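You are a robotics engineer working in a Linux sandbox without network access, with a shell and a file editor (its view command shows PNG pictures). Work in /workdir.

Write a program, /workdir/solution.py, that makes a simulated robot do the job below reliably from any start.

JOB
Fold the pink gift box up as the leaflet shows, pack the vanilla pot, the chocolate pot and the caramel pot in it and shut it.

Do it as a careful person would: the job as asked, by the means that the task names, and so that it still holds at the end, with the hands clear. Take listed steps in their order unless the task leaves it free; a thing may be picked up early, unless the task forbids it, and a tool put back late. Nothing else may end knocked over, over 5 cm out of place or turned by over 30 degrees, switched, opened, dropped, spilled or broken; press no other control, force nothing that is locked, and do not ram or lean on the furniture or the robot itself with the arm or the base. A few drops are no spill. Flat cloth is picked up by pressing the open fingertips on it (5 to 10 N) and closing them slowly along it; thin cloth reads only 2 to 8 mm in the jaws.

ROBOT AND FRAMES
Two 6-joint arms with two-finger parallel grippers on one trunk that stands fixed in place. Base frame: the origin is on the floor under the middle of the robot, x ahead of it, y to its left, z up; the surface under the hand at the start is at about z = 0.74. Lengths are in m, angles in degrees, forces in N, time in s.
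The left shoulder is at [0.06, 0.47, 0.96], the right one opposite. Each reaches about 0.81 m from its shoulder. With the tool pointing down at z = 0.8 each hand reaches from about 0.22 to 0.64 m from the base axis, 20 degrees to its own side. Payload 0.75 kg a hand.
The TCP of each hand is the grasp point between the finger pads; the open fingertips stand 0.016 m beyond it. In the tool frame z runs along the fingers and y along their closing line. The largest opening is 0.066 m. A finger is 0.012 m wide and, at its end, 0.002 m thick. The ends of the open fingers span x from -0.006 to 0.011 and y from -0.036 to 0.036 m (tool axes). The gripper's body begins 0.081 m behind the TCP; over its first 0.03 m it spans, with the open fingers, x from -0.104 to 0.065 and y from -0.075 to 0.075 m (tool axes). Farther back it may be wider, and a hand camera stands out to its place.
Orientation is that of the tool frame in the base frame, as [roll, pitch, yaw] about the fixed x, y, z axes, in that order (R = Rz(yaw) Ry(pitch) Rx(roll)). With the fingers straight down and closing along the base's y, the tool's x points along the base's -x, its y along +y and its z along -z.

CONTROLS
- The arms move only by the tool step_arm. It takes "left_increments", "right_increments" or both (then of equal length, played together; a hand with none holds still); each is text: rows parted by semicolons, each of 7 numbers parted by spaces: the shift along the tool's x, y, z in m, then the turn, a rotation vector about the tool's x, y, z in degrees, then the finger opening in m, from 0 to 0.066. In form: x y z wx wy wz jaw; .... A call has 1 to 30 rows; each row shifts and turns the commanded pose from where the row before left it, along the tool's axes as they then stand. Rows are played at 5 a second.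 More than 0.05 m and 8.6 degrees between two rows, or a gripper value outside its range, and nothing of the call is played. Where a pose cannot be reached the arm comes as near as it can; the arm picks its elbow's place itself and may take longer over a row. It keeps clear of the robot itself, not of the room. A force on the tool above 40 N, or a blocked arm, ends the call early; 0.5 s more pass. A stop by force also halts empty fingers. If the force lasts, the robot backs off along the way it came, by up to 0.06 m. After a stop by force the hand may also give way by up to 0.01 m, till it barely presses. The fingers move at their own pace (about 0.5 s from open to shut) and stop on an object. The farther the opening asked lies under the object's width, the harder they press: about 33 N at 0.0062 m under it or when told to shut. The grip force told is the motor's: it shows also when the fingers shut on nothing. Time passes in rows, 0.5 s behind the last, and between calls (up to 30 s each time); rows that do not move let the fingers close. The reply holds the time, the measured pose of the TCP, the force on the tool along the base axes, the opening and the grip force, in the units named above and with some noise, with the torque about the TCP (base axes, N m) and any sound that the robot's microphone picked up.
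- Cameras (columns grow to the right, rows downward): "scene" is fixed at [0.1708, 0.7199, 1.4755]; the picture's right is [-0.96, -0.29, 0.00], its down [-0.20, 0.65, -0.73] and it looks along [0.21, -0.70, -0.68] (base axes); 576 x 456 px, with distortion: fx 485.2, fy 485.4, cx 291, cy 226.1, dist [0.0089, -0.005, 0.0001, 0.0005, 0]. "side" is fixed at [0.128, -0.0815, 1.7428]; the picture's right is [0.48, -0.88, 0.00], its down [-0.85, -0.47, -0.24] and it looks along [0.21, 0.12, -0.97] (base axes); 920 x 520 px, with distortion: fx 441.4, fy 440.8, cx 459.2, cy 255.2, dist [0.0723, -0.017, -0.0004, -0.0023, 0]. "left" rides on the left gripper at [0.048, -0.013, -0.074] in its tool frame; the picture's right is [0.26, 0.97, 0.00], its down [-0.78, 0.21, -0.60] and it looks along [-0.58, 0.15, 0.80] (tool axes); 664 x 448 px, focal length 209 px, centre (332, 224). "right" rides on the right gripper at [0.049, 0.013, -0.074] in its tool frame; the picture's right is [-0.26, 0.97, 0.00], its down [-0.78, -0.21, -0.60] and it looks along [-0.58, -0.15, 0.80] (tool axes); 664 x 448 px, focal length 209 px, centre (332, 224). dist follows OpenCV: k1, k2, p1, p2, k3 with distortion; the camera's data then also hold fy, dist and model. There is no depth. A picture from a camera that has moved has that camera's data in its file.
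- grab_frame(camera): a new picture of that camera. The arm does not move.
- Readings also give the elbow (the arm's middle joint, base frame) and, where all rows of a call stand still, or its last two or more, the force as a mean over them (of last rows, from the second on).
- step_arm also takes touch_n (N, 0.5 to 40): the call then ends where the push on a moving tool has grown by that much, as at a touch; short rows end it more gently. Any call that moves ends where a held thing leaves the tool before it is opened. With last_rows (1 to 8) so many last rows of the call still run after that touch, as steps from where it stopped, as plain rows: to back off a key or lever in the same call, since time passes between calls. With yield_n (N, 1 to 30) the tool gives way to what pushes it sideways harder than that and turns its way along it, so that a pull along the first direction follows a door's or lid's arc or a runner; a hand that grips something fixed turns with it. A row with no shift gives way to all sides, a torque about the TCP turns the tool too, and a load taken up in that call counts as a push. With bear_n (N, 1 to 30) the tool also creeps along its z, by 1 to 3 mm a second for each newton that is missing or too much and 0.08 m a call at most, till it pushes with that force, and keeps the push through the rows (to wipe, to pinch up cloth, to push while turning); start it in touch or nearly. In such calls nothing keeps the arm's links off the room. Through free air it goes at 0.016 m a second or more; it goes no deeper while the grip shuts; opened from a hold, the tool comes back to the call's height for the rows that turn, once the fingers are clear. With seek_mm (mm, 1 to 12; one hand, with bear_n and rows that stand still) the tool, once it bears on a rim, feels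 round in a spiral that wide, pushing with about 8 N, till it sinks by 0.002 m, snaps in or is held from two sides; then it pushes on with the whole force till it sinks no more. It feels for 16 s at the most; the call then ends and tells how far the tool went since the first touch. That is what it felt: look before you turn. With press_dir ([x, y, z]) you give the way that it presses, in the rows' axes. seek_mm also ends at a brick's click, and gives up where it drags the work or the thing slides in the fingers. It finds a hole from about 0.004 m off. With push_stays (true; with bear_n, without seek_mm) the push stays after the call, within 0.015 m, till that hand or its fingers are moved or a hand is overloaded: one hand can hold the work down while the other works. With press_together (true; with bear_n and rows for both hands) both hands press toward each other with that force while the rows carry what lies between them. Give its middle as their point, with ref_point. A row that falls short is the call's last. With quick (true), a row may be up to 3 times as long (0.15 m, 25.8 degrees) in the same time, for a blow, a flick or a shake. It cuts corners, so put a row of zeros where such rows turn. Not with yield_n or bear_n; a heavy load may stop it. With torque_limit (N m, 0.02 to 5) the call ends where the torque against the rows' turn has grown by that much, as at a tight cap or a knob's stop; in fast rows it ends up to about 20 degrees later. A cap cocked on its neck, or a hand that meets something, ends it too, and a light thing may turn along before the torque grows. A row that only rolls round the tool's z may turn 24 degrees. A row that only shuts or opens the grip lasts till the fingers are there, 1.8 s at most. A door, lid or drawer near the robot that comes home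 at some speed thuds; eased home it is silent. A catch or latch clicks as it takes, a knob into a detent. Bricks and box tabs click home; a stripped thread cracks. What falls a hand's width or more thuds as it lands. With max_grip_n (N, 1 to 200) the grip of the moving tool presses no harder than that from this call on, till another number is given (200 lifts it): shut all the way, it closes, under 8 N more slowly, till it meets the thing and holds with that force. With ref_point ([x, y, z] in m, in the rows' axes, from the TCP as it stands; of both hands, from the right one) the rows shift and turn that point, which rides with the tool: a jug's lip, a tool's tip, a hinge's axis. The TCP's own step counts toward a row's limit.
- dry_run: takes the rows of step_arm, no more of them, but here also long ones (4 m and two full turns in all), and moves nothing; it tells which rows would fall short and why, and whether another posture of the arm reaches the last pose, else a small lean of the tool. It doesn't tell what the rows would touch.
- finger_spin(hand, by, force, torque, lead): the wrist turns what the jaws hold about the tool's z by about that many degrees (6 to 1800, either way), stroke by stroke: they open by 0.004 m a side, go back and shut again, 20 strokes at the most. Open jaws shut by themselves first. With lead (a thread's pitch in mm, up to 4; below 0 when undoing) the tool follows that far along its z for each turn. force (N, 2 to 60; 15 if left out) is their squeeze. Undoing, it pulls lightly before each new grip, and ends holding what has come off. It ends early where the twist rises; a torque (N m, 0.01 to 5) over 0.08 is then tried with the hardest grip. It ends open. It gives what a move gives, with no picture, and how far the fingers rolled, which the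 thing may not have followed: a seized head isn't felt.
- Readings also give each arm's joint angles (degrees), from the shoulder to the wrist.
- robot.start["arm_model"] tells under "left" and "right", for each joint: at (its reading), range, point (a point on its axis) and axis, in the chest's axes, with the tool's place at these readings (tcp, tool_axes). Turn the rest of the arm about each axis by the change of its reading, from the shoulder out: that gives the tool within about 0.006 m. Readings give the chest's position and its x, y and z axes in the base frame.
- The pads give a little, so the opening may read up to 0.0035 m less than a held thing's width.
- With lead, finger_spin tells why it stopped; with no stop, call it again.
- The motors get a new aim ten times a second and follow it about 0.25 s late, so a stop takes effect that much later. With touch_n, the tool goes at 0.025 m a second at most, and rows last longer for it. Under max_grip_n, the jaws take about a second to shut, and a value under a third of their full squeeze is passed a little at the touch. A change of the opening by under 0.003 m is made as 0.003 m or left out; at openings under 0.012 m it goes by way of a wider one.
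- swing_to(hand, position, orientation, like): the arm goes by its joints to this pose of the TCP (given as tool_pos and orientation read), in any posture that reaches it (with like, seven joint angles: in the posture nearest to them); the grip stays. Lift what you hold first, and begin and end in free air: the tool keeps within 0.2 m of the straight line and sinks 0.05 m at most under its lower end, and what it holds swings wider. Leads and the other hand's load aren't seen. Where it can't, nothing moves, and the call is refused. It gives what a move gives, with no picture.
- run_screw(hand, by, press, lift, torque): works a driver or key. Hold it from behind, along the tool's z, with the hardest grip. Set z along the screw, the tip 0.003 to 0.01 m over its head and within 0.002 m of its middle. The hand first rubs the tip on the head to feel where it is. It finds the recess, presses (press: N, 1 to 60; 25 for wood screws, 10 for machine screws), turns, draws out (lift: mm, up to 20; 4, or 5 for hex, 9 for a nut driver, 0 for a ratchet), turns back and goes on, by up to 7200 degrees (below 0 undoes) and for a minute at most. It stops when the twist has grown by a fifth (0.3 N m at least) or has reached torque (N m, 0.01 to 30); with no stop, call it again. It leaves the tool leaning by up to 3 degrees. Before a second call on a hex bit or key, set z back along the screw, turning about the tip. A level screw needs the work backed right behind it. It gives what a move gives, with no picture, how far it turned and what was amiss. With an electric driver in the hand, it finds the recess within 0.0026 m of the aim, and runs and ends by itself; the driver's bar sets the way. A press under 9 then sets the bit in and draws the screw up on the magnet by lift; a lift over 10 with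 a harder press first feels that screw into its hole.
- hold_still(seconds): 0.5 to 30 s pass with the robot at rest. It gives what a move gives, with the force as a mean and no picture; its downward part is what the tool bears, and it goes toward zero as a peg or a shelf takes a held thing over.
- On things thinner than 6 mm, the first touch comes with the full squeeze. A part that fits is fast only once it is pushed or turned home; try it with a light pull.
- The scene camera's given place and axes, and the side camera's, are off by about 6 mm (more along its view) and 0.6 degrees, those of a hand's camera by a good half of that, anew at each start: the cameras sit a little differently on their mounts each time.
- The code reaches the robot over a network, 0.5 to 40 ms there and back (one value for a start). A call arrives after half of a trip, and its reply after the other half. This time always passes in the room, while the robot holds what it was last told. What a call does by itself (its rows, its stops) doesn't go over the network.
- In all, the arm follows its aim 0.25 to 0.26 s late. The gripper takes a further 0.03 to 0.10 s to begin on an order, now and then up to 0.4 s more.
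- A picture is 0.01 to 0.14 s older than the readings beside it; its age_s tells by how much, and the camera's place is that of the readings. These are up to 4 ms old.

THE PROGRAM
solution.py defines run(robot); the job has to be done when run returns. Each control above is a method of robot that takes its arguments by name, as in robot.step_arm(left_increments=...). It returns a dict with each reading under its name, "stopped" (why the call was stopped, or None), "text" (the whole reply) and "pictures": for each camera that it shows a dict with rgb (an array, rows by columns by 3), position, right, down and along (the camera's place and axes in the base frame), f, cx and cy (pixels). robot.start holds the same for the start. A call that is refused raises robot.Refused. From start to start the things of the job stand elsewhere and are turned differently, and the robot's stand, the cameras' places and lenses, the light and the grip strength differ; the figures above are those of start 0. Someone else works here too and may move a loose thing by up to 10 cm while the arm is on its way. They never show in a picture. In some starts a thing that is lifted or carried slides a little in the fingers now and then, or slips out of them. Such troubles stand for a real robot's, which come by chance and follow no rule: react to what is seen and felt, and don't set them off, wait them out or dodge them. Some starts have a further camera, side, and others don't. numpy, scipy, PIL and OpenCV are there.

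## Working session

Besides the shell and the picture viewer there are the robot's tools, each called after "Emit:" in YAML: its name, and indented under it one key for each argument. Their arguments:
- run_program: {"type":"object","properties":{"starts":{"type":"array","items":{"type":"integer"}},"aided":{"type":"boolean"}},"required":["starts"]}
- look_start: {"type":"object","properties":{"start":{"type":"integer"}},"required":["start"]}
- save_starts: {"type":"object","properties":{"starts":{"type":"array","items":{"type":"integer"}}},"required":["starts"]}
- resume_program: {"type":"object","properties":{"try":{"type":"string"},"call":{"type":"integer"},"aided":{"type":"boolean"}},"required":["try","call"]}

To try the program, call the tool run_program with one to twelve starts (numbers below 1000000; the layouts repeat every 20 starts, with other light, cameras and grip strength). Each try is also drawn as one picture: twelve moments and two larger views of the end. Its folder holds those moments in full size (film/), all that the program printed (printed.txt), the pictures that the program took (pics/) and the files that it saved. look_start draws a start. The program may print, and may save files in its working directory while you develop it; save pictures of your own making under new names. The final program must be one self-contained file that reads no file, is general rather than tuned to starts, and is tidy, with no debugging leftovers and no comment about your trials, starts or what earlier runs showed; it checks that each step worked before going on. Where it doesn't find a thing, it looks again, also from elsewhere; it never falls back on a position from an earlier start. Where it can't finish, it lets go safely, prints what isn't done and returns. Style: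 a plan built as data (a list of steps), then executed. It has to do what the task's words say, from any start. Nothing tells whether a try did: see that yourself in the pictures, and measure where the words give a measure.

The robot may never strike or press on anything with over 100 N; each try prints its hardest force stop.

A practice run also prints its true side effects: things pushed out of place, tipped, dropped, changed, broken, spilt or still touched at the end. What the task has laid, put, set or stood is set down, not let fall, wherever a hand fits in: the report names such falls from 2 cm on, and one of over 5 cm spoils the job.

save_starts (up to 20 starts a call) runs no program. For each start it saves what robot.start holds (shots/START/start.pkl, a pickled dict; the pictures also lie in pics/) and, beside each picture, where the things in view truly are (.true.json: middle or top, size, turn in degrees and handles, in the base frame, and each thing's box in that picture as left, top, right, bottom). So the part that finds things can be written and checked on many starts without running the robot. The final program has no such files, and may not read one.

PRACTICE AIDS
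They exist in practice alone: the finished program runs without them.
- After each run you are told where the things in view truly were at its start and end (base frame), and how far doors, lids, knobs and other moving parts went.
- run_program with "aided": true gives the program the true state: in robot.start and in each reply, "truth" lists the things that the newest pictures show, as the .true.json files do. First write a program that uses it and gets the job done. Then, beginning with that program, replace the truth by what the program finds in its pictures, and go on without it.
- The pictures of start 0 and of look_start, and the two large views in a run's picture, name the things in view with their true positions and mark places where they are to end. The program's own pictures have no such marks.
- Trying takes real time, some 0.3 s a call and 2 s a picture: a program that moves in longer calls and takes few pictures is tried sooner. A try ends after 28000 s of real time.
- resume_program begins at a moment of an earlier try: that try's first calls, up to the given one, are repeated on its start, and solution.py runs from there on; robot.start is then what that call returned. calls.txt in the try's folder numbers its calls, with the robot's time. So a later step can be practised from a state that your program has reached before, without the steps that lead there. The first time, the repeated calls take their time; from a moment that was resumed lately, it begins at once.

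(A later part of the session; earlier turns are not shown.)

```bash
    return (weight * offsets[around]).sum(1) / weight.sum(1), peak


class Tracker:
    """One Gaussian estimate of the box's place and folds, the joints' offsets and the cameras' mounts."""
    BOX, FOLDS = np.arange(6), np.arange(6, 22)
    OFFSETS = {"left": np.arange(22, 28), "right": np.arange(28, 34)}
    PLAY = {"left": np.arange(34, 40), "right": np.arange(40, 46)}
    MOUNT = {name: np.arange(46, 52) + 6 * i for i, name in enumerate(("left", "right", "scene", "side"))}
    PLAY_SPREAD = np.r_[[0.6 * MM] * 3, np.radians([0.15] * 3)]

    def __init__(self, chains):
        self.chains, self.pots = chains, []
        self.x, spread = np.zeros(70), np.full(70, 1e-4)
        self.x[2], spread[2] = TABLE_Z, 1 * MM
        for hand in HANDS:
            spread[self.OFFSETS[hand]] = np.radians([0.9, 0.6, 0.9, 1.8, 2.0, 2.0])
            spread[self.PLAY[hand]] = self.PLAY_SPREAD
            spread[self.MOUNT[hand]] = np.r_[[3.5 * MM] * 3, np.radians([0.25] * 3)]
        for name in ("scene", "side"):
            spread[self.MOUNT[name]] = np.r_[5 * MM, 5 * MM, 12 * MM, np.radians([0.5] * 3)]
        self.cov = np.diag(spread ** 2)

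    # ---- what is believed

    def box(self):
        return frame(self.x[:3], turn((0, 0, self.x[5])) @ turn((self.x[3], self.x[4], 0)))

    def desk(self):
        """The box's frame as it would lie flat on the table."""
        return frame(self.x[:3], turn((0, 0, self.x[5])))

    def poses(self):
        return panel_poses(self.box(), self.x[self.FOLDS])

    def angle(self, name):
        return np.degrees(self.x[5 + INDEX[name]])

    def doubt(self, name):
        return np.degrees(np.sqrt(self.cov[5 + INDEX[name], 5 + INDEX[name]]))

    def tool(self, hand, joints):
        return self.chains[hand].forward(joints + self.x[self.OFFSETS[hand]])[0] @ nudge(self.x[self.PLAY[hand]])

    def eye(self, picture):
        name = picture.camera
        if name not in HANDS:
            return picture.told @ nudge(self.x[self.MOUNT[name]])
        mount = inv(self.chains[name].forward(picture.joints[name])[0]) @ picture.told
        return self.tool(name, picture.joints[name]) @ mount @ nudge(self.x[self.MOUNT[name]])

    # ---- changing the belief by hand

    def reset(self, indices, spread, values=None):
        self.cov[indices, :] = self.cov[:, indices] = 0
        self.cov[indices, indices] = np.square(spread)
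        if values is not None:
            self.x[indices] = values

    def expect(self, name, angle, spread):
        self.reset(5 + INDEX[name], np.radians(spread), np.radians(angle))

    def loosen(self, shift_mm, turn_deg):
        self.cov[[0, 1, 5], [0, 1, 5]] += np.square([shift_mm * MM, shift_mm * MM, np.radians(turn_deg)])

    # ---- measuring

    def clear_view(self, picture):
        """1 where neither an arm nor a pot can be in the picture."""
        eye, mask = self.eye(picture), np.zeros(picture.size[::-1], np.uint8)
        for hand in HANDS:
            tool, jaw = self.tool(hand, picture.joints[hand]), (0, picture.jaws[hand] / 2, 0)
            parts = [(part + jaw) * (1, s, 1) for part in (FINGER, CARRIAGE) for s in (-1, 1)]
            for part in parts + (BODY[:1] if hand == picture.camera else BODY):
                picture.fill(mask, eye, apply(tool, part))
            if hand != picture.camera:
                points = self.chains[hand].forward(picture.joints[hand] + self.x[self.OFFSETS[hand]])[1]
                cube = corners(*[(-0.033, 0.033)] * 3)
                for a, b in ((1, 2), (2, 4), (4, 5)):
                    picture.fill(mask, eye, np.vstack([points[a] + cube, points[b] + cube]))
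        for pot in self.pots:
            picture.fill(mask, eye, pot)
        return (1 - cv2.dilate(mask, np.ones((7, 7), np.uint8))).astype(np.float32)

    def rims_in_view(self, picture, only=None):
        """The visible border points: place, pixel, way across the edge, panel, and whether card lies behind."""
        eye, poses = self.eye(picture), self.poses()
        keep = np.ones(len(RIM_PANEL), bool) if only is None else only[RIM_PANEL]
        panel, joined, pose = RIM_PANEL[keep], RIM_JOINED[keep], poses[RIM_PANEL[keep]]
        point = np.einsum("nij,nj->ni", pose[:, :3, :3], RIM_POINT[keep]) + pose[:, :3, 3]
        out, normal = np.einsum("nij,nj->ni", pose[:, :3, :3], RIM_OUT[keep]), pose[:, :3, 2]
        sight = unit(eye[:3, 3] - point)
        facing = (sight * normal).sum(1)
        other = poses[joined][:, :3, 2]
        flat = (joined >= 0) & ((normal * other).sum(1) > np.cos(np.radians(25)))
        hollow = (joined >= 0) & (facing > 0) & ((sight * other).sum(1) > 0)
        hits = ray_hits(poses, eye[:3, 3], point - out * MM)
        hits[panel, np.arange(len(panel))] = np.inf
        point = point + np.sign(facing)[:, None] * normal * CARD / 2
        pixel, depth = picture.project(eye, point)
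        along = unit(picture.project(eye, point + np.cross(out, normal) * MM)[0] - pixel)
        across = np.c_[along[:, 1], -along[:, 0]]
        across *= np.sign(((picture.project(eye, point + out * MM)[0] - pixel) * across).sum(1))[:, None]
        seen = (~flat & ~hollow & (hits.min(0) > 1) & (np.abs(facing) > 0.05) & (depth > 0.02)
                & (np.abs(pixel - picture.size / 2) < picture.size / 2 - 3).all(1))
        point, pixel, across, panel, depth = (a[seen] for a in (point, pixel, across, panel, depth))
        if not seen.any():
            return point, pixel, across, panel, np.zeros(0, bool)
        beyond = eye[:3, 3] + picture.ray(eye, pixel + 3 * across) * depth[:, None]
        return point, pixel, across, panel, np.isfinite(ray_hits(poses, eye[:3, 3], beyond).min(0))

    @staticmethod
    def edge_scores(picture, clear, pixel, across, on_card, offsets):
        """How much each place along each search line looks like a border of the card."""
        step = offsets[1] - offsets[0]
        gap = int(round(2.5 / step))
        wide = offsets[0] + step * (np.arange(len(offsets) + gap) - gap / 2)
        line = pixel[:, None] + wide[None, :, None] * across[:, None]
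        side = np.c_[across[:, 1], -across[:, 0]][:, None] * 1.5
        pink, light = (sum(sample(image, line + k * side) for k in (-1, 0, 1)) / 3
                       for image in (picture.pink, picture.light))
        free = sample(clear, line) > 0.99
        usable = free[:, gap:] & free[:, :-gap]
        colour = np.maximum(pink[:, :-gap] - pink[:, gap:], 0)
        shade = np.abs(light[:, :-gap] - light[:, gap:]) * (pink[:, :-gap] > 0.55)
        return np.where(on_card[:, None], np.tanh(shade * 5), colour) * usable, usable

    @staticmethod
    def leverage(picture, eye, point, across):
        """Rows that turn a twist of the point into its shift in pixels across the edge."""
        pixel = picture.project(eye, point)[0]
        slope = np.stack([((picture.project(eye, point + d * 1e-5)[0] - pixel) * across).sum(1) / 1e-5
                          for d in np.eye(3)], 1)
        return np.c_[np.cross(point, slope), slope]

    def box_rows(self, picture, point, across, panel):
        name, eye, poses = picture.camera, self.eye(picture), self.poses()
        lever = self.leverage(picture, eye, point, across)
        rows = np.zeros((len(point), len(self.x)))
        rows[:, :3] = lever[:, 3:]
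        rows[:, 3:6] = lever @ twists_of(self.desk())[3:].T
        for i, fold in enumerate(PANELS[1:], 1):
            axis = poses[i][:3, :3] @ fold.axis
            rows[:, 5 + i] = lever @ np.r_[axis, np.cross(apply(poses[i], fold.pivot), axis)] * CARRIES[i, panel]
        rows[:, self.MOUNT[name]] = -lever @ twists_of(eye).T
        if name in HANDS:
            tool, points, axes = self.chains[name].forward(picture.joints[name] + self.x[self.OFFSETS[name]])
            rows[:, self.OFFSETS[name]] = -lever @ np.c_[axes, np.cross(points, axes)].T
            rows[:, self.PLAY[name]] = -lever @ twists_of(tool).T
        return rows

    def window(self, rows, cov, widest):
        return np.clip(2.5 * np.sqrt(((rows @ cov) * rows).sum(1)), 3, widest)

    def measure_box(self, picture, cov, widest):
        point, pixel, across, panel, on_card = self.rims_in_view(picture)
        if not len(point):
            return np.zeros((0, len(self.x))), np.zeros(0), np.zeros(0), np.zeros(0)
        rows = self.box_rows(picture, point, across, panel)
        window = self.window(rows, cov, widest)
        offsets = np.arange(-np.ceil(window.max()), np.ceil(window.max()) + 0.1, 0.5)
        score, usable = self.edge_scores(picture, picture.clear, pixel, across, on_card, offsets)
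        shift, peak = strongest(score, offsets, window)
        open_view = usable[:, len(offsets) // 2]
        weight = (peak > 0.25) * np.where(on_card, 0.5, 1.0) * np.minimum(peak * 2, 1)
        picture.found = (panel[open_view], ((weight > 0) & (np.abs(shift) < 2))[open_view], pixel[open_view])
        return rows, shift, weight, window

    def measure_fingers(self, picture, cov, widest):
        """The fingers' own edges tell how the hand's camera sits on its mount."""
        hand = picture.camera
        eye, tool = self.eye(picture), self.tool(hand, picture.joints[hand])
        share = np.linspace(0, 1, 10)[:, None]
        jaw = np.array([0, picture.jaws[hand] / 2, 0])
        parts = [(((a + share * (b - a)) + jaw) * (1, s, 1), np.tile((b - a) * (1, s, 1), (10, 1)),
                  np.tile((jaw + (2 * MM, 4 * MM, -8 * MM)) * (1, s, 1), (10, 1)))
                 for a, b in FINGER_EDGES for s in (-1, 1)]
        point, along, core = (np.vstack(column) for column in zip(*parts))
        pixel = picture.project(eye, apply(tool, point))[0]
        along = unit(picture.project(eye, apply(tool, point + along * 0.01))[0] - pixel)
        across = np.c_[along[:, 1], -along[:, 0]]
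        across *= np.sign(((pixel - picture.project(eye, apply(tool, core))[0]) * across).sum(1))[:, None]
        rows = np.zeros((len(point), len(self.x)))
        rows[:, self.MOUNT[hand]] = -self.leverage(picture, eye, apply(tool, point), across) @ twists_of(eye).T
        window = self.window(rows, cov, widest)
        offsets = np.arange(-np.ceil(window.max()), np.ceil(window.max()) + 0.1, 0.5)
        red = cv2.GaussianBlur(picture.rgb[..., 0].astype(np.float32), (0, 0), 0.6)
        inner, outer = (sample(red, pixel[:, None] + (offsets + d)[None, :, None] * across[:, None]) for d in (-1, 1))
        shift, peak = strongest(np.maximum(outer - inner, 0), offsets, window)
        return rows, shift, (peak > 25) * 2.0, window

    def fit(self, pictures, measure, widths):
        """Iterated, outlier-proof update of the belief from the edges that measure finds."""
        prior, cov = self.x.copy(), self.cov.copy()
        scale = np.sqrt(np.diag(cov))
        known = inv(cov / np.outer(scale, scale))
        for widest in widths:
            rows, shift, weight, window = (np.concatenate(c) for c in zip(*(measure(p, cov, widest) for p in pictures)))
            rows, change = rows * scale, np.zeros(len(scale))
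            for tightness in (1.0, 0.7, 0.45, 0.3, 0.3, 0.3):
                slack = np.maximum(window * tightness, 0.8)
                trust = weight / (1 + ((shift - rows @ change) / slack) ** 2) ** 2 / (4 * slack ** 2)
                total = known + rows.T @ (rows * trust[:, None])
                change = np.linalg.solve(total, rows.T @ (trust * shift) - known @ ((self.x - prior) / scale))
            self.x = self.x + change * scale
        self.cov = inv(total) * np.outer(scale, scale)
        self.cov = (self.cov + self.cov.T) / 2

    def seat_camera(self, picture):
        self.fit([picture], self.measure_fingers, (20, 10, 5, 3, 3))

    def update(self, pictures, widest=30):
        for picture in pictures:
            if picture.camera in HANDS:
                self.reset(self.PLAY[picture.camera], self.PLAY_SPREAD, 0)
            picture.clear = self.clear_view(picture)
        widths = [w for w in (45, 45, 30, 30, 20, 20, 12, 12, 7, 5, 3, 3, 3) if w <= widest]
        self.fit(pictures, self.measure_box, widths)
E
cat > c3_arm.py <<'E'
from c2_vision import *


# ---------------------------------------------------------------- moving

def tool_axes(yaw=0.0, lean_u=0.0, lean_v=0.0):
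    """Tool axes in the box frame. At yaw 0 the jaws close along u with the camera in front;
    the leans (degrees) tip the gripper's body toward +u and +v."""
    return turn(np.radians([-lean_v, lean_u, 0.0])) @ turn((0, 0, np.radians(yaw + 90))) @ np.diag([-1.0, 1, -1])


def between(a, b, share):
    return frame(a[:3, 3] + share * (b[:3, 3] - a[:3, 3]), a[:3, :3] @ turn(share * turn_of(inv(a) @ b)))


class Arm:
    """One arm: its readings, and commands that lead it by as much as its joints' friction holds it back."""

    def __init__(self, hand, chain, start):
        self.hand, self.chain, self.lag = hand, chain, np.zeros(6)
        self.read(start)
        self.command, self.jaw = self.pose, self.width
        self.aim = None

    def read(self, reply):
        hand = self.hand
        axes = Rotation.from_euler("xyz", reply[hand + "_orientation"], degrees=True).as_matrix()
        self.pose = frame(reply[hand + "_tool_pos"], axes)
        self.joints = self.chain.solve(self.pose, np.radians(reply[hand + "_joint angles"])[Chain.JOINTS])[0]
        self.width, self.grip = reply[hand + "_gripper_width"], reply[hand + "_grasp_force"]
        self.force = np.array(reply[hand + "_wrist_force"])

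    def dead_band(self, joints):
        """Least and greatest lead of the command at which each joint stays at rest."""
        tool, points, axes = self.chain.forward(joints)
        masses = [(0.35 * points[1] + 0.65 * points[2], 0.9, 2), ((points[2] + points[3]) / 2, 0.32, 3),
                  ((points[3] + points[4]) / 2, 0.41, 4), ((points[4] + points[5]) / 2, 0.12, 5),
                  (apply(tool, (-0.02, 0, -0.105)), 0.95, 6)]
        shoulder, elbow = (sum(m * np.cross(c - points[j], (0, 0, -9.81)) @ axes[j] for c, m, k in masses if j < k)
                           for j in (1, 2))
        low = [-0.12, 0.53 - 0.21 * shoulder, -1.95 + 0.37 * elbow, -0.2, -0.25, -0.22]
        high = [0.12, 0.78 - 0.05 * shoulder, -1.1 + 0.41 * elbow, 0.2, 0.25, 0.22]
        return np.radians(low) + self.lag, np.radians(high) + self.lag

    def rows(self, path, jaws):
        """Text rows for a path of joint angles."""
        before = self.joints
        lead = self.chain.solve(self.command, before)[0] - before
        rows = []
        for joints, jaw in zip(path, jaws):
            low, high = self.dead_band(joints)
            lead = np.clip(np.clip(lead, low, high) + 6 * (joints - before), low, high)
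            pose = self.chain.forward(joints + lead)[0]
            step = inv(self.command) @ pose
            rows.append(" ".join("%.6f" % n for n in (*step[:3, 3], *np.degrees(turn_of(step)), jaw)))
            self.command, self.jaw, before = pose, jaw, joints
        self.aim = before
        return "; ".join(rows)

    def learn(self):
        """After a free move: what is left of the error is the joints' sag in this posture."""
        self.lag = np.clip(self.lag + 0.7 * (self.aim - self.joints), -0.025, 0.025)


class Rig:
    """The robot, moved in terms of where its fingertips truly are."""

    def __init__(self, robot):
        self.robot, start = robot, robot.start
        chest = frame(start["chest position"], np.transpose(start["chest axes"]))
        self.chains = {h: Chain(start["arm_model"][h], chest) for h in HANDS}
        self.arms = {h: Arm(h, self.chains[h], start) for h in HANDS}
        self.tracker = Tracker(self.chains)
        self.fixed = [name for name in ("scene", "side") if name in start["pictures"]]
        self.reply = start

    def picture(self, camera, reply=None):
        data = (reply or self.robot.grab_frame(camera=camera))["pictures"][camera]
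        return Picture(camera, data, {h: a.joints for h, a in self.arms.items()},
                       {h: a.width for h, a in self.arms.items()})

    def tip(self, hand):
        """True pose of the point midway between the fingertips."""
        return self.tracker.tool(hand, self.arms[hand].joints) @ TIP

    def joints_for(self, hand, tip, near):
        tracker = self.tracker
        offsets = tracker.x[tracker.OFFSETS[hand]]
        joints, miss = self.chains[hand].solve(tip @ inv(TIP) @ inv(nudge(tracker.x[tracker.PLAY[hand]])), near + offsets)
        return joints - offsets, miss

    def spread_out(self, hand, way, step, swing):
        """Joint angles and jaw openings, row by row, through the (tip pose, jaw) waypoints."""
        joints, here = self.arms[hand].joints, self.tip(hand)
        path, jaws = [], []
        for pose, jaw in way:
            count = int(np.ceil(max(np.linalg.norm(pose[:3, 3] - here[:3, 3]) / step,
                                    np.degrees(np.linalg.norm(turn_of(inv(here) @ pose))) / swing, 0.1)))
            for k in range(1, count + 1):
                joints, miss = self.joints_for(hand, between(here, pose, k / count), joints)
                self.worst_miss = max(self.worst_miss, miss)
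                path.append(joints)
                jaws.append(jaw)
            here = pose
        return path, jaws

    def move(self, ways, step=25 * MM, swing=5.5, free=False, **options):
        """Play the hands' waypoints together. False if the robot stopped on the way."""
        self.worst_miss = 0
        plans = {hand: self.spread_out(hand, way, step, swing) for hand, way in ways.items()}
        count = max(len(path) for path, _ in plans.values())
        for path, jaws in plans.values():
            jaws += jaws[-1:] * (count - len(path))
            path += path[-1:] * (count - len(path))
        for first in range(0, count, 30):
            rows = {hand + "_increments": self.arms[hand].rows(path[first:first + 30], jaws[first:first + 30])
                    for hand, (path, jaws) in plans.items()}
            self.take(self.robot.step_arm(**rows, **options))
            if self.reply["stopped"]:
                for arm in self.arms.values():
                    arm.command = arm.pose
                return False
        if free:
            for hand in ways:
                self.arms[hand].learn()
        return True

    def take(self, reply):
        self.reply = reply
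        for arm in self.arms.values():
            arm.read(reply)
E
cat > dbg.py <<'E'
import pickle,sys,os,glob,time
from c3_arm import *
np.set_printoptions(suppress=True,linewidth=220,precision=1)
def tname(n): return n.replace('pink gift box ','').replace(' flap','').replace('wall top','top').replace('lid wing','wing').replace(' wall','')
def short(n): return {'front':'F','back':'B','lid':'L','tuck':'T'}.get(n) or ''.join(w[0] for w in n.split())
def overlay(tr,p,k=1):
    im=np.clip((p.rgb[...,::-1]/255.)**.8*255,0,255).astype(np.uint8).copy()
    if not hasattr(p,'clear'): p.clear=tr.clear_view(p)
    e=cv2.Canny((p.clear*255).astype(np.uint8),50,100)>0; im[e]=(0,160,255)
    point,pixel,across,panel,on=tr.rims_in_view(p)
    for q,o in zip(pixel,on): cv2.circle(im,tuple(int(round(a*16)) for a in q),12,(255,255,0) if o else (0,255,0),-1,cv2.LINE_AA,4)
    return cv2.rotate(im,cv2.ROTATE_180) if p.camera in HANDS else im
class Spy:
    """Wraps the robot: counts calls, keeps the truth."""
    def __init__(s,robot): s.r=robot; s.start=robot.start; s.Refused=robot.Refused; s.n=0; s.th={}; s.seen=[]; s.note(robot.start)
    def note(s,r):
        if 'truth' in r: s.seen=[]
        for t in r.get('truth',[]): n=tname(t['name']); s.th[n]=t; s.seen.append(n)
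    def __getattr__(s,k):
        f=getattr(s.r,k)
        def g(**kw): r=f(**kw); s.n+=1; s.note(r); return r
        return g
    def angles(s):
        b=s.th.get('pink gift box')
        if not b: return ''
        return str(b['centre'])+' %s t%s '%(b['yaw'],b['tilt'])+' '.join(short(n)+'=%.0f'%s.th[n]['now'] for n in sorted(s.seen) if 'now' in s.th[n] and abs(s.th[n]['now'])>.5)
class Lab(Rig):
    def __init__(s,robot,resume=None):
        s.out=open('out.txt','w',buffering=1); s.states={}; spy=Spy(robot)
        if resume:
            s.states=pickle.load(open(glob.glob(f'/workdir/runs/{resume[0]}*/states.pkl')[0],'rb'))
            st,th=pickle.loads(s.states[resume[1]]); s.__dict__.update(st); s.robot=spy; spy.n=resume[1]; spy.th={**th,**spy.th}; s.reply=robot.start
        else:
            Rig.__init__(s,spy); tr=s.tracker; b=spy.th['pink gift box']
            tr.reset([0,1,5],[.002,.002,.02],[*b['centre'][:2],np.radians(b['yaw'])])
            ps=[s.picture(c,spy.start) for c in HANDS]
            for p in ps: tr.seat_camera(p)
            tr.update(ps+[s.picture(c,spy.start) for c in s.fixed],45)
    def say(s,*a): print(*a,file=s.out)
    def mark(s,txt=''):
        s.states[s.robot.n]=pickle.dumps(({k:v for k,v in s.__dict__.items() if k not in('robot','out','states','reply')},s.robot.th)); pickle.dump(s.states,open('states.pkl','wb')); s.say('MARK',s.robot.n,txt)
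    def P(s,p,R): return s.tracker.desk()@frame(np.array(p)*MM,R)
    def way(s,h,way):
        j=s.arms[h].jaw; W=[]
        for w in way:
            if len(w)>2: j=w[2]*MM
            W.append((s.P(w[0],w[1]),j))
        return W
    def go(s,h,*way,quiet=False,**kw): return s.both({h:way},quiet,**kw)
    def both(s,ways,quiet=False,**kw):
        W={h:s.way(h,w) for h,w in ways.items()}; ok=s.move(W,**kw)
        if not ok: s.say('STOP',s.reply['stopped'][:110])
        if s.worst_miss>.001: s.say('MISS',s.worst_miss)
        snd=[l for l in s.reply['text'].split('\n') if any(w in l for w in('click','thud','sound','heard'))]
        if snd: s.say(snd)
        if not quiet:
            for h in W: s.tell(h,W[h][-1][0])
        return ok
    def settle(s,h,*way,n=3,tol=.8,**kw):
        s.go(h,*way,free=True,quiet=True,**kw)
        for i in range(n):
            if np.linalg.norm(s.tip(h)[:3,3]-s.P(*way[-1][:2])[:3,3])<tol*MM: break
            s.go(h,way[-1],free=True,quiet=True)
        s.tell(h,s.P(*way[-1][:2]))
    def tell(s,h,goal):
        D=s.tracker.desk(); t=inv(D)@s.tip(h); g=inv(D)@goal; a=s.arms[h]
        s.say(s.robot.n,h[0],g[:3,3]/MM,'e',(t-g)[:3,3]/MM,np.degrees(turn_of(t@inv(g))),'F',(D[:3,:3].T@a.force).round(),'j%.1f/%.0f'%(a.width/MM,a.grip),'|',s.robot.angles())
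    def look(s,*cams,loosen=(1,.3),cheat=True,widest=30):
        tr=s.tracker; ps=[s.picture(c) for c in cams]; tr.loosen(*loosen)
        if cheat:
            for n in s.robot.seen:
                if n in INDEX: tr.expect(n,s.robot.th[n]['now'],1)
            for n in INDEX:
                if n!='floor' and n not in s.robot.seen: i=5+INDEX[n]; tr.cov[i,i]+=np.radians(2)**2
            b=s.robot.th['pink gift box']
            if np.hypot(*(tr.x[:2]-b['centre'][:2]))>.004 or abs(np.degrees(tr.x[5])-b['yaw'])>1.5: tr.reset([0,1,5],[.002,.002,.02],[*b['centre'][:2],np.radians(b['yaw'])])
        for p in ps:
            if p.camera in HANDS and p.jaws[p.camera]>.06 and tr.cov[tr.MOUNT[p.camera][2],tr.MOUNT[p.camera][2]]>.0004**2: tr.seat_camera(p)
        tr.update(ps,widest)
        for p in ps: cv2.imwrite('ov_%03d_%s.png'%(s.robot.n,p.camera),overlay(tr,p))
        s.say('look',s.robot.n,cams,[('%d/%d'%(p.found[1].sum(),len(p.found[1]))) for p in ps if hasattr(p,'found')],'box',tr.x[:3]/MM,np.degrees(tr.x[5]).round(1),*[(inv(tr.desk())@s.tip(h))[:3,3]/MM for h in cams if h in HANDS],'|',s.robot.angles())
A=tool_axes
E
cat > test1.py <<'E'
from dbg import *
from cam import load,truth
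from mont import mont
ims=[]
for run,s in (('004_start0',0),('004_start5',5)):
    class R: start=load(s)
    g=Rig(R); tr=g.tracker; b=truth(s)['pink gift box']
    tr.reset([0,1,5],[.01,.01,.03],[b['centre'][0]+.005,b['centre'][1]-.005,np.radians(b['yaw']+1)])
    ps=[g.picture(c,R.start) for c in HANDS]; t=time.time()
    for p in ps: tr.seat_camera(p)
    ps+=[g.picture(c,R.start) for c in g.fixed]; tr.update(ps,45); print(time.time()-t,tr.x[:3]/MM,np.degrees(tr.x[5]),b['centre'],b['yaw'])
    if s==0: ims+=[overlay(tr,p) for p in ps]
    for l in pickle.load(open(f'../runs/{run}/log.pkl','rb')):
        g.take(l[1]); p=g.picture(l[0],{'pictures':{l[0]:l[2]}}); h=l[0]; tr.x[tr.PLAY[h]]=0; a=inv(tr.desk())@g.tip(h); tr.update([p]); c=inv(tr.desk())@g.tip(h)
        print(h,'%d/%d'%(p.found[1].sum(),len(p.found[1])),'tip moved',(c-a)[:3,3]/MM,'play',tr.x[tr.PLAY[h]][:3]/MM,np.degrees(tr.x[tr.OFFSETS[h]]),tr.x[:3]/MM,np.degrees(tr.x[5]).round(1))
cv2.imwrite('t.png',mont(ims,2,700))
E
python3 test1.py
```

```text
1.5000267028808594 [311.8 138.8 740.2] -90.81080861096056 [0.31, 0.139, 0.741] -91.0
left 308/322 tip moved [ 0.3 -2.1 -0.8] play [0.2 0.1 0.1] [ 0.8  0.1  0.1 -1.8 -1.6  1.5] [312.5 138.1 740.1] -90.8
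left 241/264 tip moved [-0.4 -0.7 -0. ] play [0.4 0.1 0.1] [ 0.7  0.2 -0.  -1.8 -1.5  1.5] [313.2 138.1 740. ] -90.8
left 301/318 tip moved [ 0.5 -0.4  0.6] play [ 0.4 -0.1 -0.3] [ 0.7  0.2 -0.1 -1.8 -1.5  1.4] [313.6 138.7 739.9] -90.8
left 242/248 tip moved [ 0.  -0.5 -0. ] play [0.1 0.  0.1] [ 0.7  0.1  0.  -1.9 -1.5  1.3] [313.8 139.4 739.9] -90.9
left 163/177 tip moved [-0.2 -0.4 -0.2] play [0.2 0.1 0.2] [ 0.6  0.1  0.1 -1.9 -1.6  1.2] [314.1 139.7 739.9] -90.9
left 168/179 tip moved [-0.6 -0.7  0. ] play [0.4 0.2 0.1] [ 0.6  0.2 -0.1 -2.  -1.4  1.2] [314.7 139.7 739.9] -90.9
left 162/199 tip moved [ 0.4 -0.3  0.2] play [ 0.2 -0.2 -0.2] [ 0.6  0.2 -0.1 -2.  -1.5  1.3] [314.9 139.7 739.9] -90.9
left 204/224 tip moved [ 0.7 -0.1  1. ] play [-0.3 -0.3 -0.8] [ 0.6  0.2 -0.1 -2.1 -1.6  1.3] [315.2 139.6 739.8] -90.9
left 174/179 tip moved [ 0.3 -0.2  0.6] play [-0.3 -0.1 -0.5] [ 0.6  0.2 -0.1 -2.  -1.6  1.2] [315.2 139.4 739.6] -90.9
left 142/142 tip moved [ 0.3 -0.3 -0.1] play [-0.1 -0.2  0.1] [ 0.7  0.2 -0.1 -2.  -1.6  1.3] [315.2 139.4 739.7] -90.9
left 134/146 tip moved [0.9 0.1 0.8] play [-0.7  0.1 -0.6] [ 0.7  0.2 -0.1 -2.  -1.6  1.3] [315.2 139.6 739.7] -90.9
left 178/190 tip moved [ 0.4 -0.3  0.3] play [ 0.4 -0.  -0.3] [ 0.7  0.2 -0.1 -2.  -1.6  1.3] [315.2 139.5 739.7] -90.9
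left 151/156 tip moved [ 0.1 -0.3 -0.1] play [0.1 0.2 0.1] [ 0.7  0.2 -0.2 -2.  -1.6  1.3] [315.3 139.5 739.7] -90.9
left 160/192 tip moved [ 0.2 -0.3 -0.5] play [ 0.3 -0.2  0.4] [ 0.7  0.2 -0.1 -2.  -1.6  1.3] [315.1 139.4 739.6] -90.9
left 171/204 tip moved [ 0.  -0.2  0. ] play [ 0.2 -0.  -0. ] [ 0.7  0.2 -0.1 -2.  -1.6  1.3] [315.1 139.3 739.6] -90.9
left 167/173 tip moved [ 0.1 -0.3 -0.5] play [ 0.1 -0.   0.3] [ 0.7  0.2 -0.1 -2.  -1.6  1.3] [315.  139.6 739.8] -90.9
right 127/129 tip moved [-1.   4.1  3.1] play [-0.2  0.1 -0.2] [-0.6  0.3 -0.3  0.1  1.1  1.7] [313.1 138.  739.8] -91.2
right 148/161 tip moved [-0.1  0.7  0.8] play [-0.1 -0.  -0.2] [-0.6  0.3 -0.4  0.2  1.2  1.7] [312.5 137.5 739.8] -91.3
right 188/219 tip moved [-0.4 -0.2  0.5] play [ 0.1  0.1 -0.1] [-0.6  0.2 -0.3  0.2  1.4  2. ] [311.7 137.1 739.9] -91.5
right 155/162 tip moved [-0.2 -0.2  0.3] play [ 0.1  0.1 -0.1] [-0.6  0.2 -0.3  0.2  1.5  2.1] [311.4 137.  739.9] -91.5
right 195/227 tip moved [-0.4 -0.2  0.5] play [-0.1  0.2 -0.2] [-0.6  0.2 -0.4  0.3  1.7  2.1] [311.1 136.8 740. ] -91.6
right 157/160 tip moved [-0.3 -0.  -0.3] play [ 0.  -0.   0.2] [-0.6  0.2 -0.5  0.4  1.8  2.1] [311.  136.7 740. ] -91.6
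right 267/298 tip moved [0.1 0.1 0.4] play [ 0.1 -0.1 -0.3] [-0.6  0.2 -0.4  0.4  1.8  2.1] [310.9 136.7 740. ] -91.6
right 156/162 tip moved [0.1 0.  0.2] play [-0.  -0.  -0.2] [-0.6  0.2 -0.4  0.4  1.8  2.1] [310.9 136.6 740. ] -91.6
1.7028582096099854 [342.  148.9 740. ] -95.19771616932809 [0.341, 0.149, 0.741] -95.0
left 316/326 tip moved [-0.2 -1.1  0.1] play [0.3 0.  0. ] [-0.  -0.2  0.3  0.6 -1.7  2.6] [343.3 149.3 740.1] -95.2
left 246/263 tip moved [-0.9 -1.4 -0.4] play [0.5 0.2 0.3] [-0.2  0.   0.   0.6 -1.5  2.4] [345.4 149.3 740. ] -95.3
left 277/281 tip moved [0.2 0.3 0.7] play [ 0.1 -0.1 -0.5] [-0.2  0.1 -0.1  0.6 -1.4  2.4] [345.6 149.3 739.9] -95.3
left 247/269 tip moved [-0.2 -0.1  0. ] play [ 0.   0.1 -0. ] [-0.2  0.1 -0.1  0.6 -1.5  2.4] [345.7 149.2 739.9] -95.3
left 195/226 tip moved [-0.3 -0.5  0.2] play [ 0.3  0.2 -0.1] [-0.3  0.1 -0.1  0.6 -1.4  2.3] [346.1 149.5 739.8] -95.3
left 181/190 tip moved [-0.3 -1.  -0. ] play [0.6 0.1 0.2] [-0.3  0.2 -0.3  0.6 -1.3  2.3] [346.7 149.5 739.8] -95.3
left 177/203 tip moved [ 0.3 -0.3  0.6] play [ 0.2 -0.1 -0.5] [-0.3  0.2 -0.3  0.5 -1.4  2.3] [346.9 149.4 739.7] -95.3
left 199/215 tip moved [ 0.3 -0.8  0.7] play [ 0.3 -0.6 -0.6] [-0.2  0.2 -0.3  0.5 -1.4  2.4] [346.9 149.3 739.5] -95.3
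left 175/180 tip moved [ 0.  -0.9  0.4] play [ 0.  -0.7 -0.4] [-0.2  0.2 -0.2  0.5 -1.5  2.4] [346.9 149.2 739.3] -95.3
left 146/148 tip moved [ 0.1 -1.   0.3] play [-0.1 -0.7 -0.4] [-0.2  0.2 -0.2  0.4 -1.4  2.5] [346.9 149.3 739.4] -95.3
left 129/146 tip moved [ 0.1 -0.7  0.6] play [ 0.  -0.5 -0.5] [-0.1  0.2 -0.2  0.4 -1.5  2.5] [346.8 148.9 739.4] -95.3
left 156/166 tip moved [-0.2  0.6  0. ] play [-0.4 -0.3  0. ] [-0.1  0.2 -0.3  0.4 -1.4  2.5] [346.8 148.8 739.5] -95.3
left 137/138 tip moved [-0.2  0.3 -0.1] play [-0.1 -0.3  0.1] [-0.1  0.2 -0.2  0.4 -1.4  2.5] [346.8 148.8 739.5] -95.3
left 181/203 tip moved [0.1 0.  0.2] play [-0.1 -0.1 -0.2] [-0.1  0.2 -0.3  0.4 -1.4  2.5] [346.8 148.8 739.5] -95.3
left 181/209 tip moved [-0.1  0.3  0.1] play [-0.2  0.  -0.1] [-0.1  0.2 -0.3  0.4 -1.4  2.5] [346.8 148.8 739.5] -95.3
left 207/215 tip moved [ 0.3 -0.3 -0.4] play [ 0.1 -0.2  0.2] [-0.1  0.1 -0.2  0.4 -1.4  2.5] [346.6 149.  739.6] -95.3
right 114/142 tip moved [-1.8  3.5  2.3] play [-0.2  0.2 -0.1] [-1.   0.3 -0.3  0.9  0.9 -0.7] [344.8 147.4 739.7] -95.6
right 164/189 tip moved [0.  0.5 0.7] play [-0.  -0.1 -0.1] [-1.   0.3 -0.3  1.   1.1 -0.7] [344.4 147.  739.6] -95.7
right 256/294 tip moved [0.4 0.2 1. ] play [ 0.2 -0.1 -0.4] [-1.1 -0.   0.1  1.2  1.  -0.5] [343.4 146.4 739.5] -95.8
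right 172/212 tip moved [-0.2 -0.4  0.3] play [ 0.1  0.1 -0.1] [-1.  -0.   0.2  1.2  1.1 -0.3] [343.  146.2 739.6] -95.9
right 223/249 tip moved [-0.4  0.2  0.9] play [-0.4  0.2 -0.3] [-1.  -0.   0.1  1.3  1.2 -0.3] [342.9 146.  739.6] -95.9
right 183/185 tip moved [-0.4 -0.3  0.7] play [-0.4  0.2 -0.2] [-1.  -0.   0.   1.4  1.3 -0.4] [342.8 146.1 739.7] -95.9
right 320/338 tip moved [-0.7 -0.3  0.2] play [-0.5  0.1 -0.2] [-1.  -0.1  0.1  1.4  1.2 -0.3] [342.7 146.  739.7] -96.0
right 183/222 tip moved [ 0.  -0.1 -0.1] play [ 0.  -0.1  0.1] [-1.  -0.1  0.1  1.4  1.2 -0.3] [342.6 146.  739.7] -96.0
```

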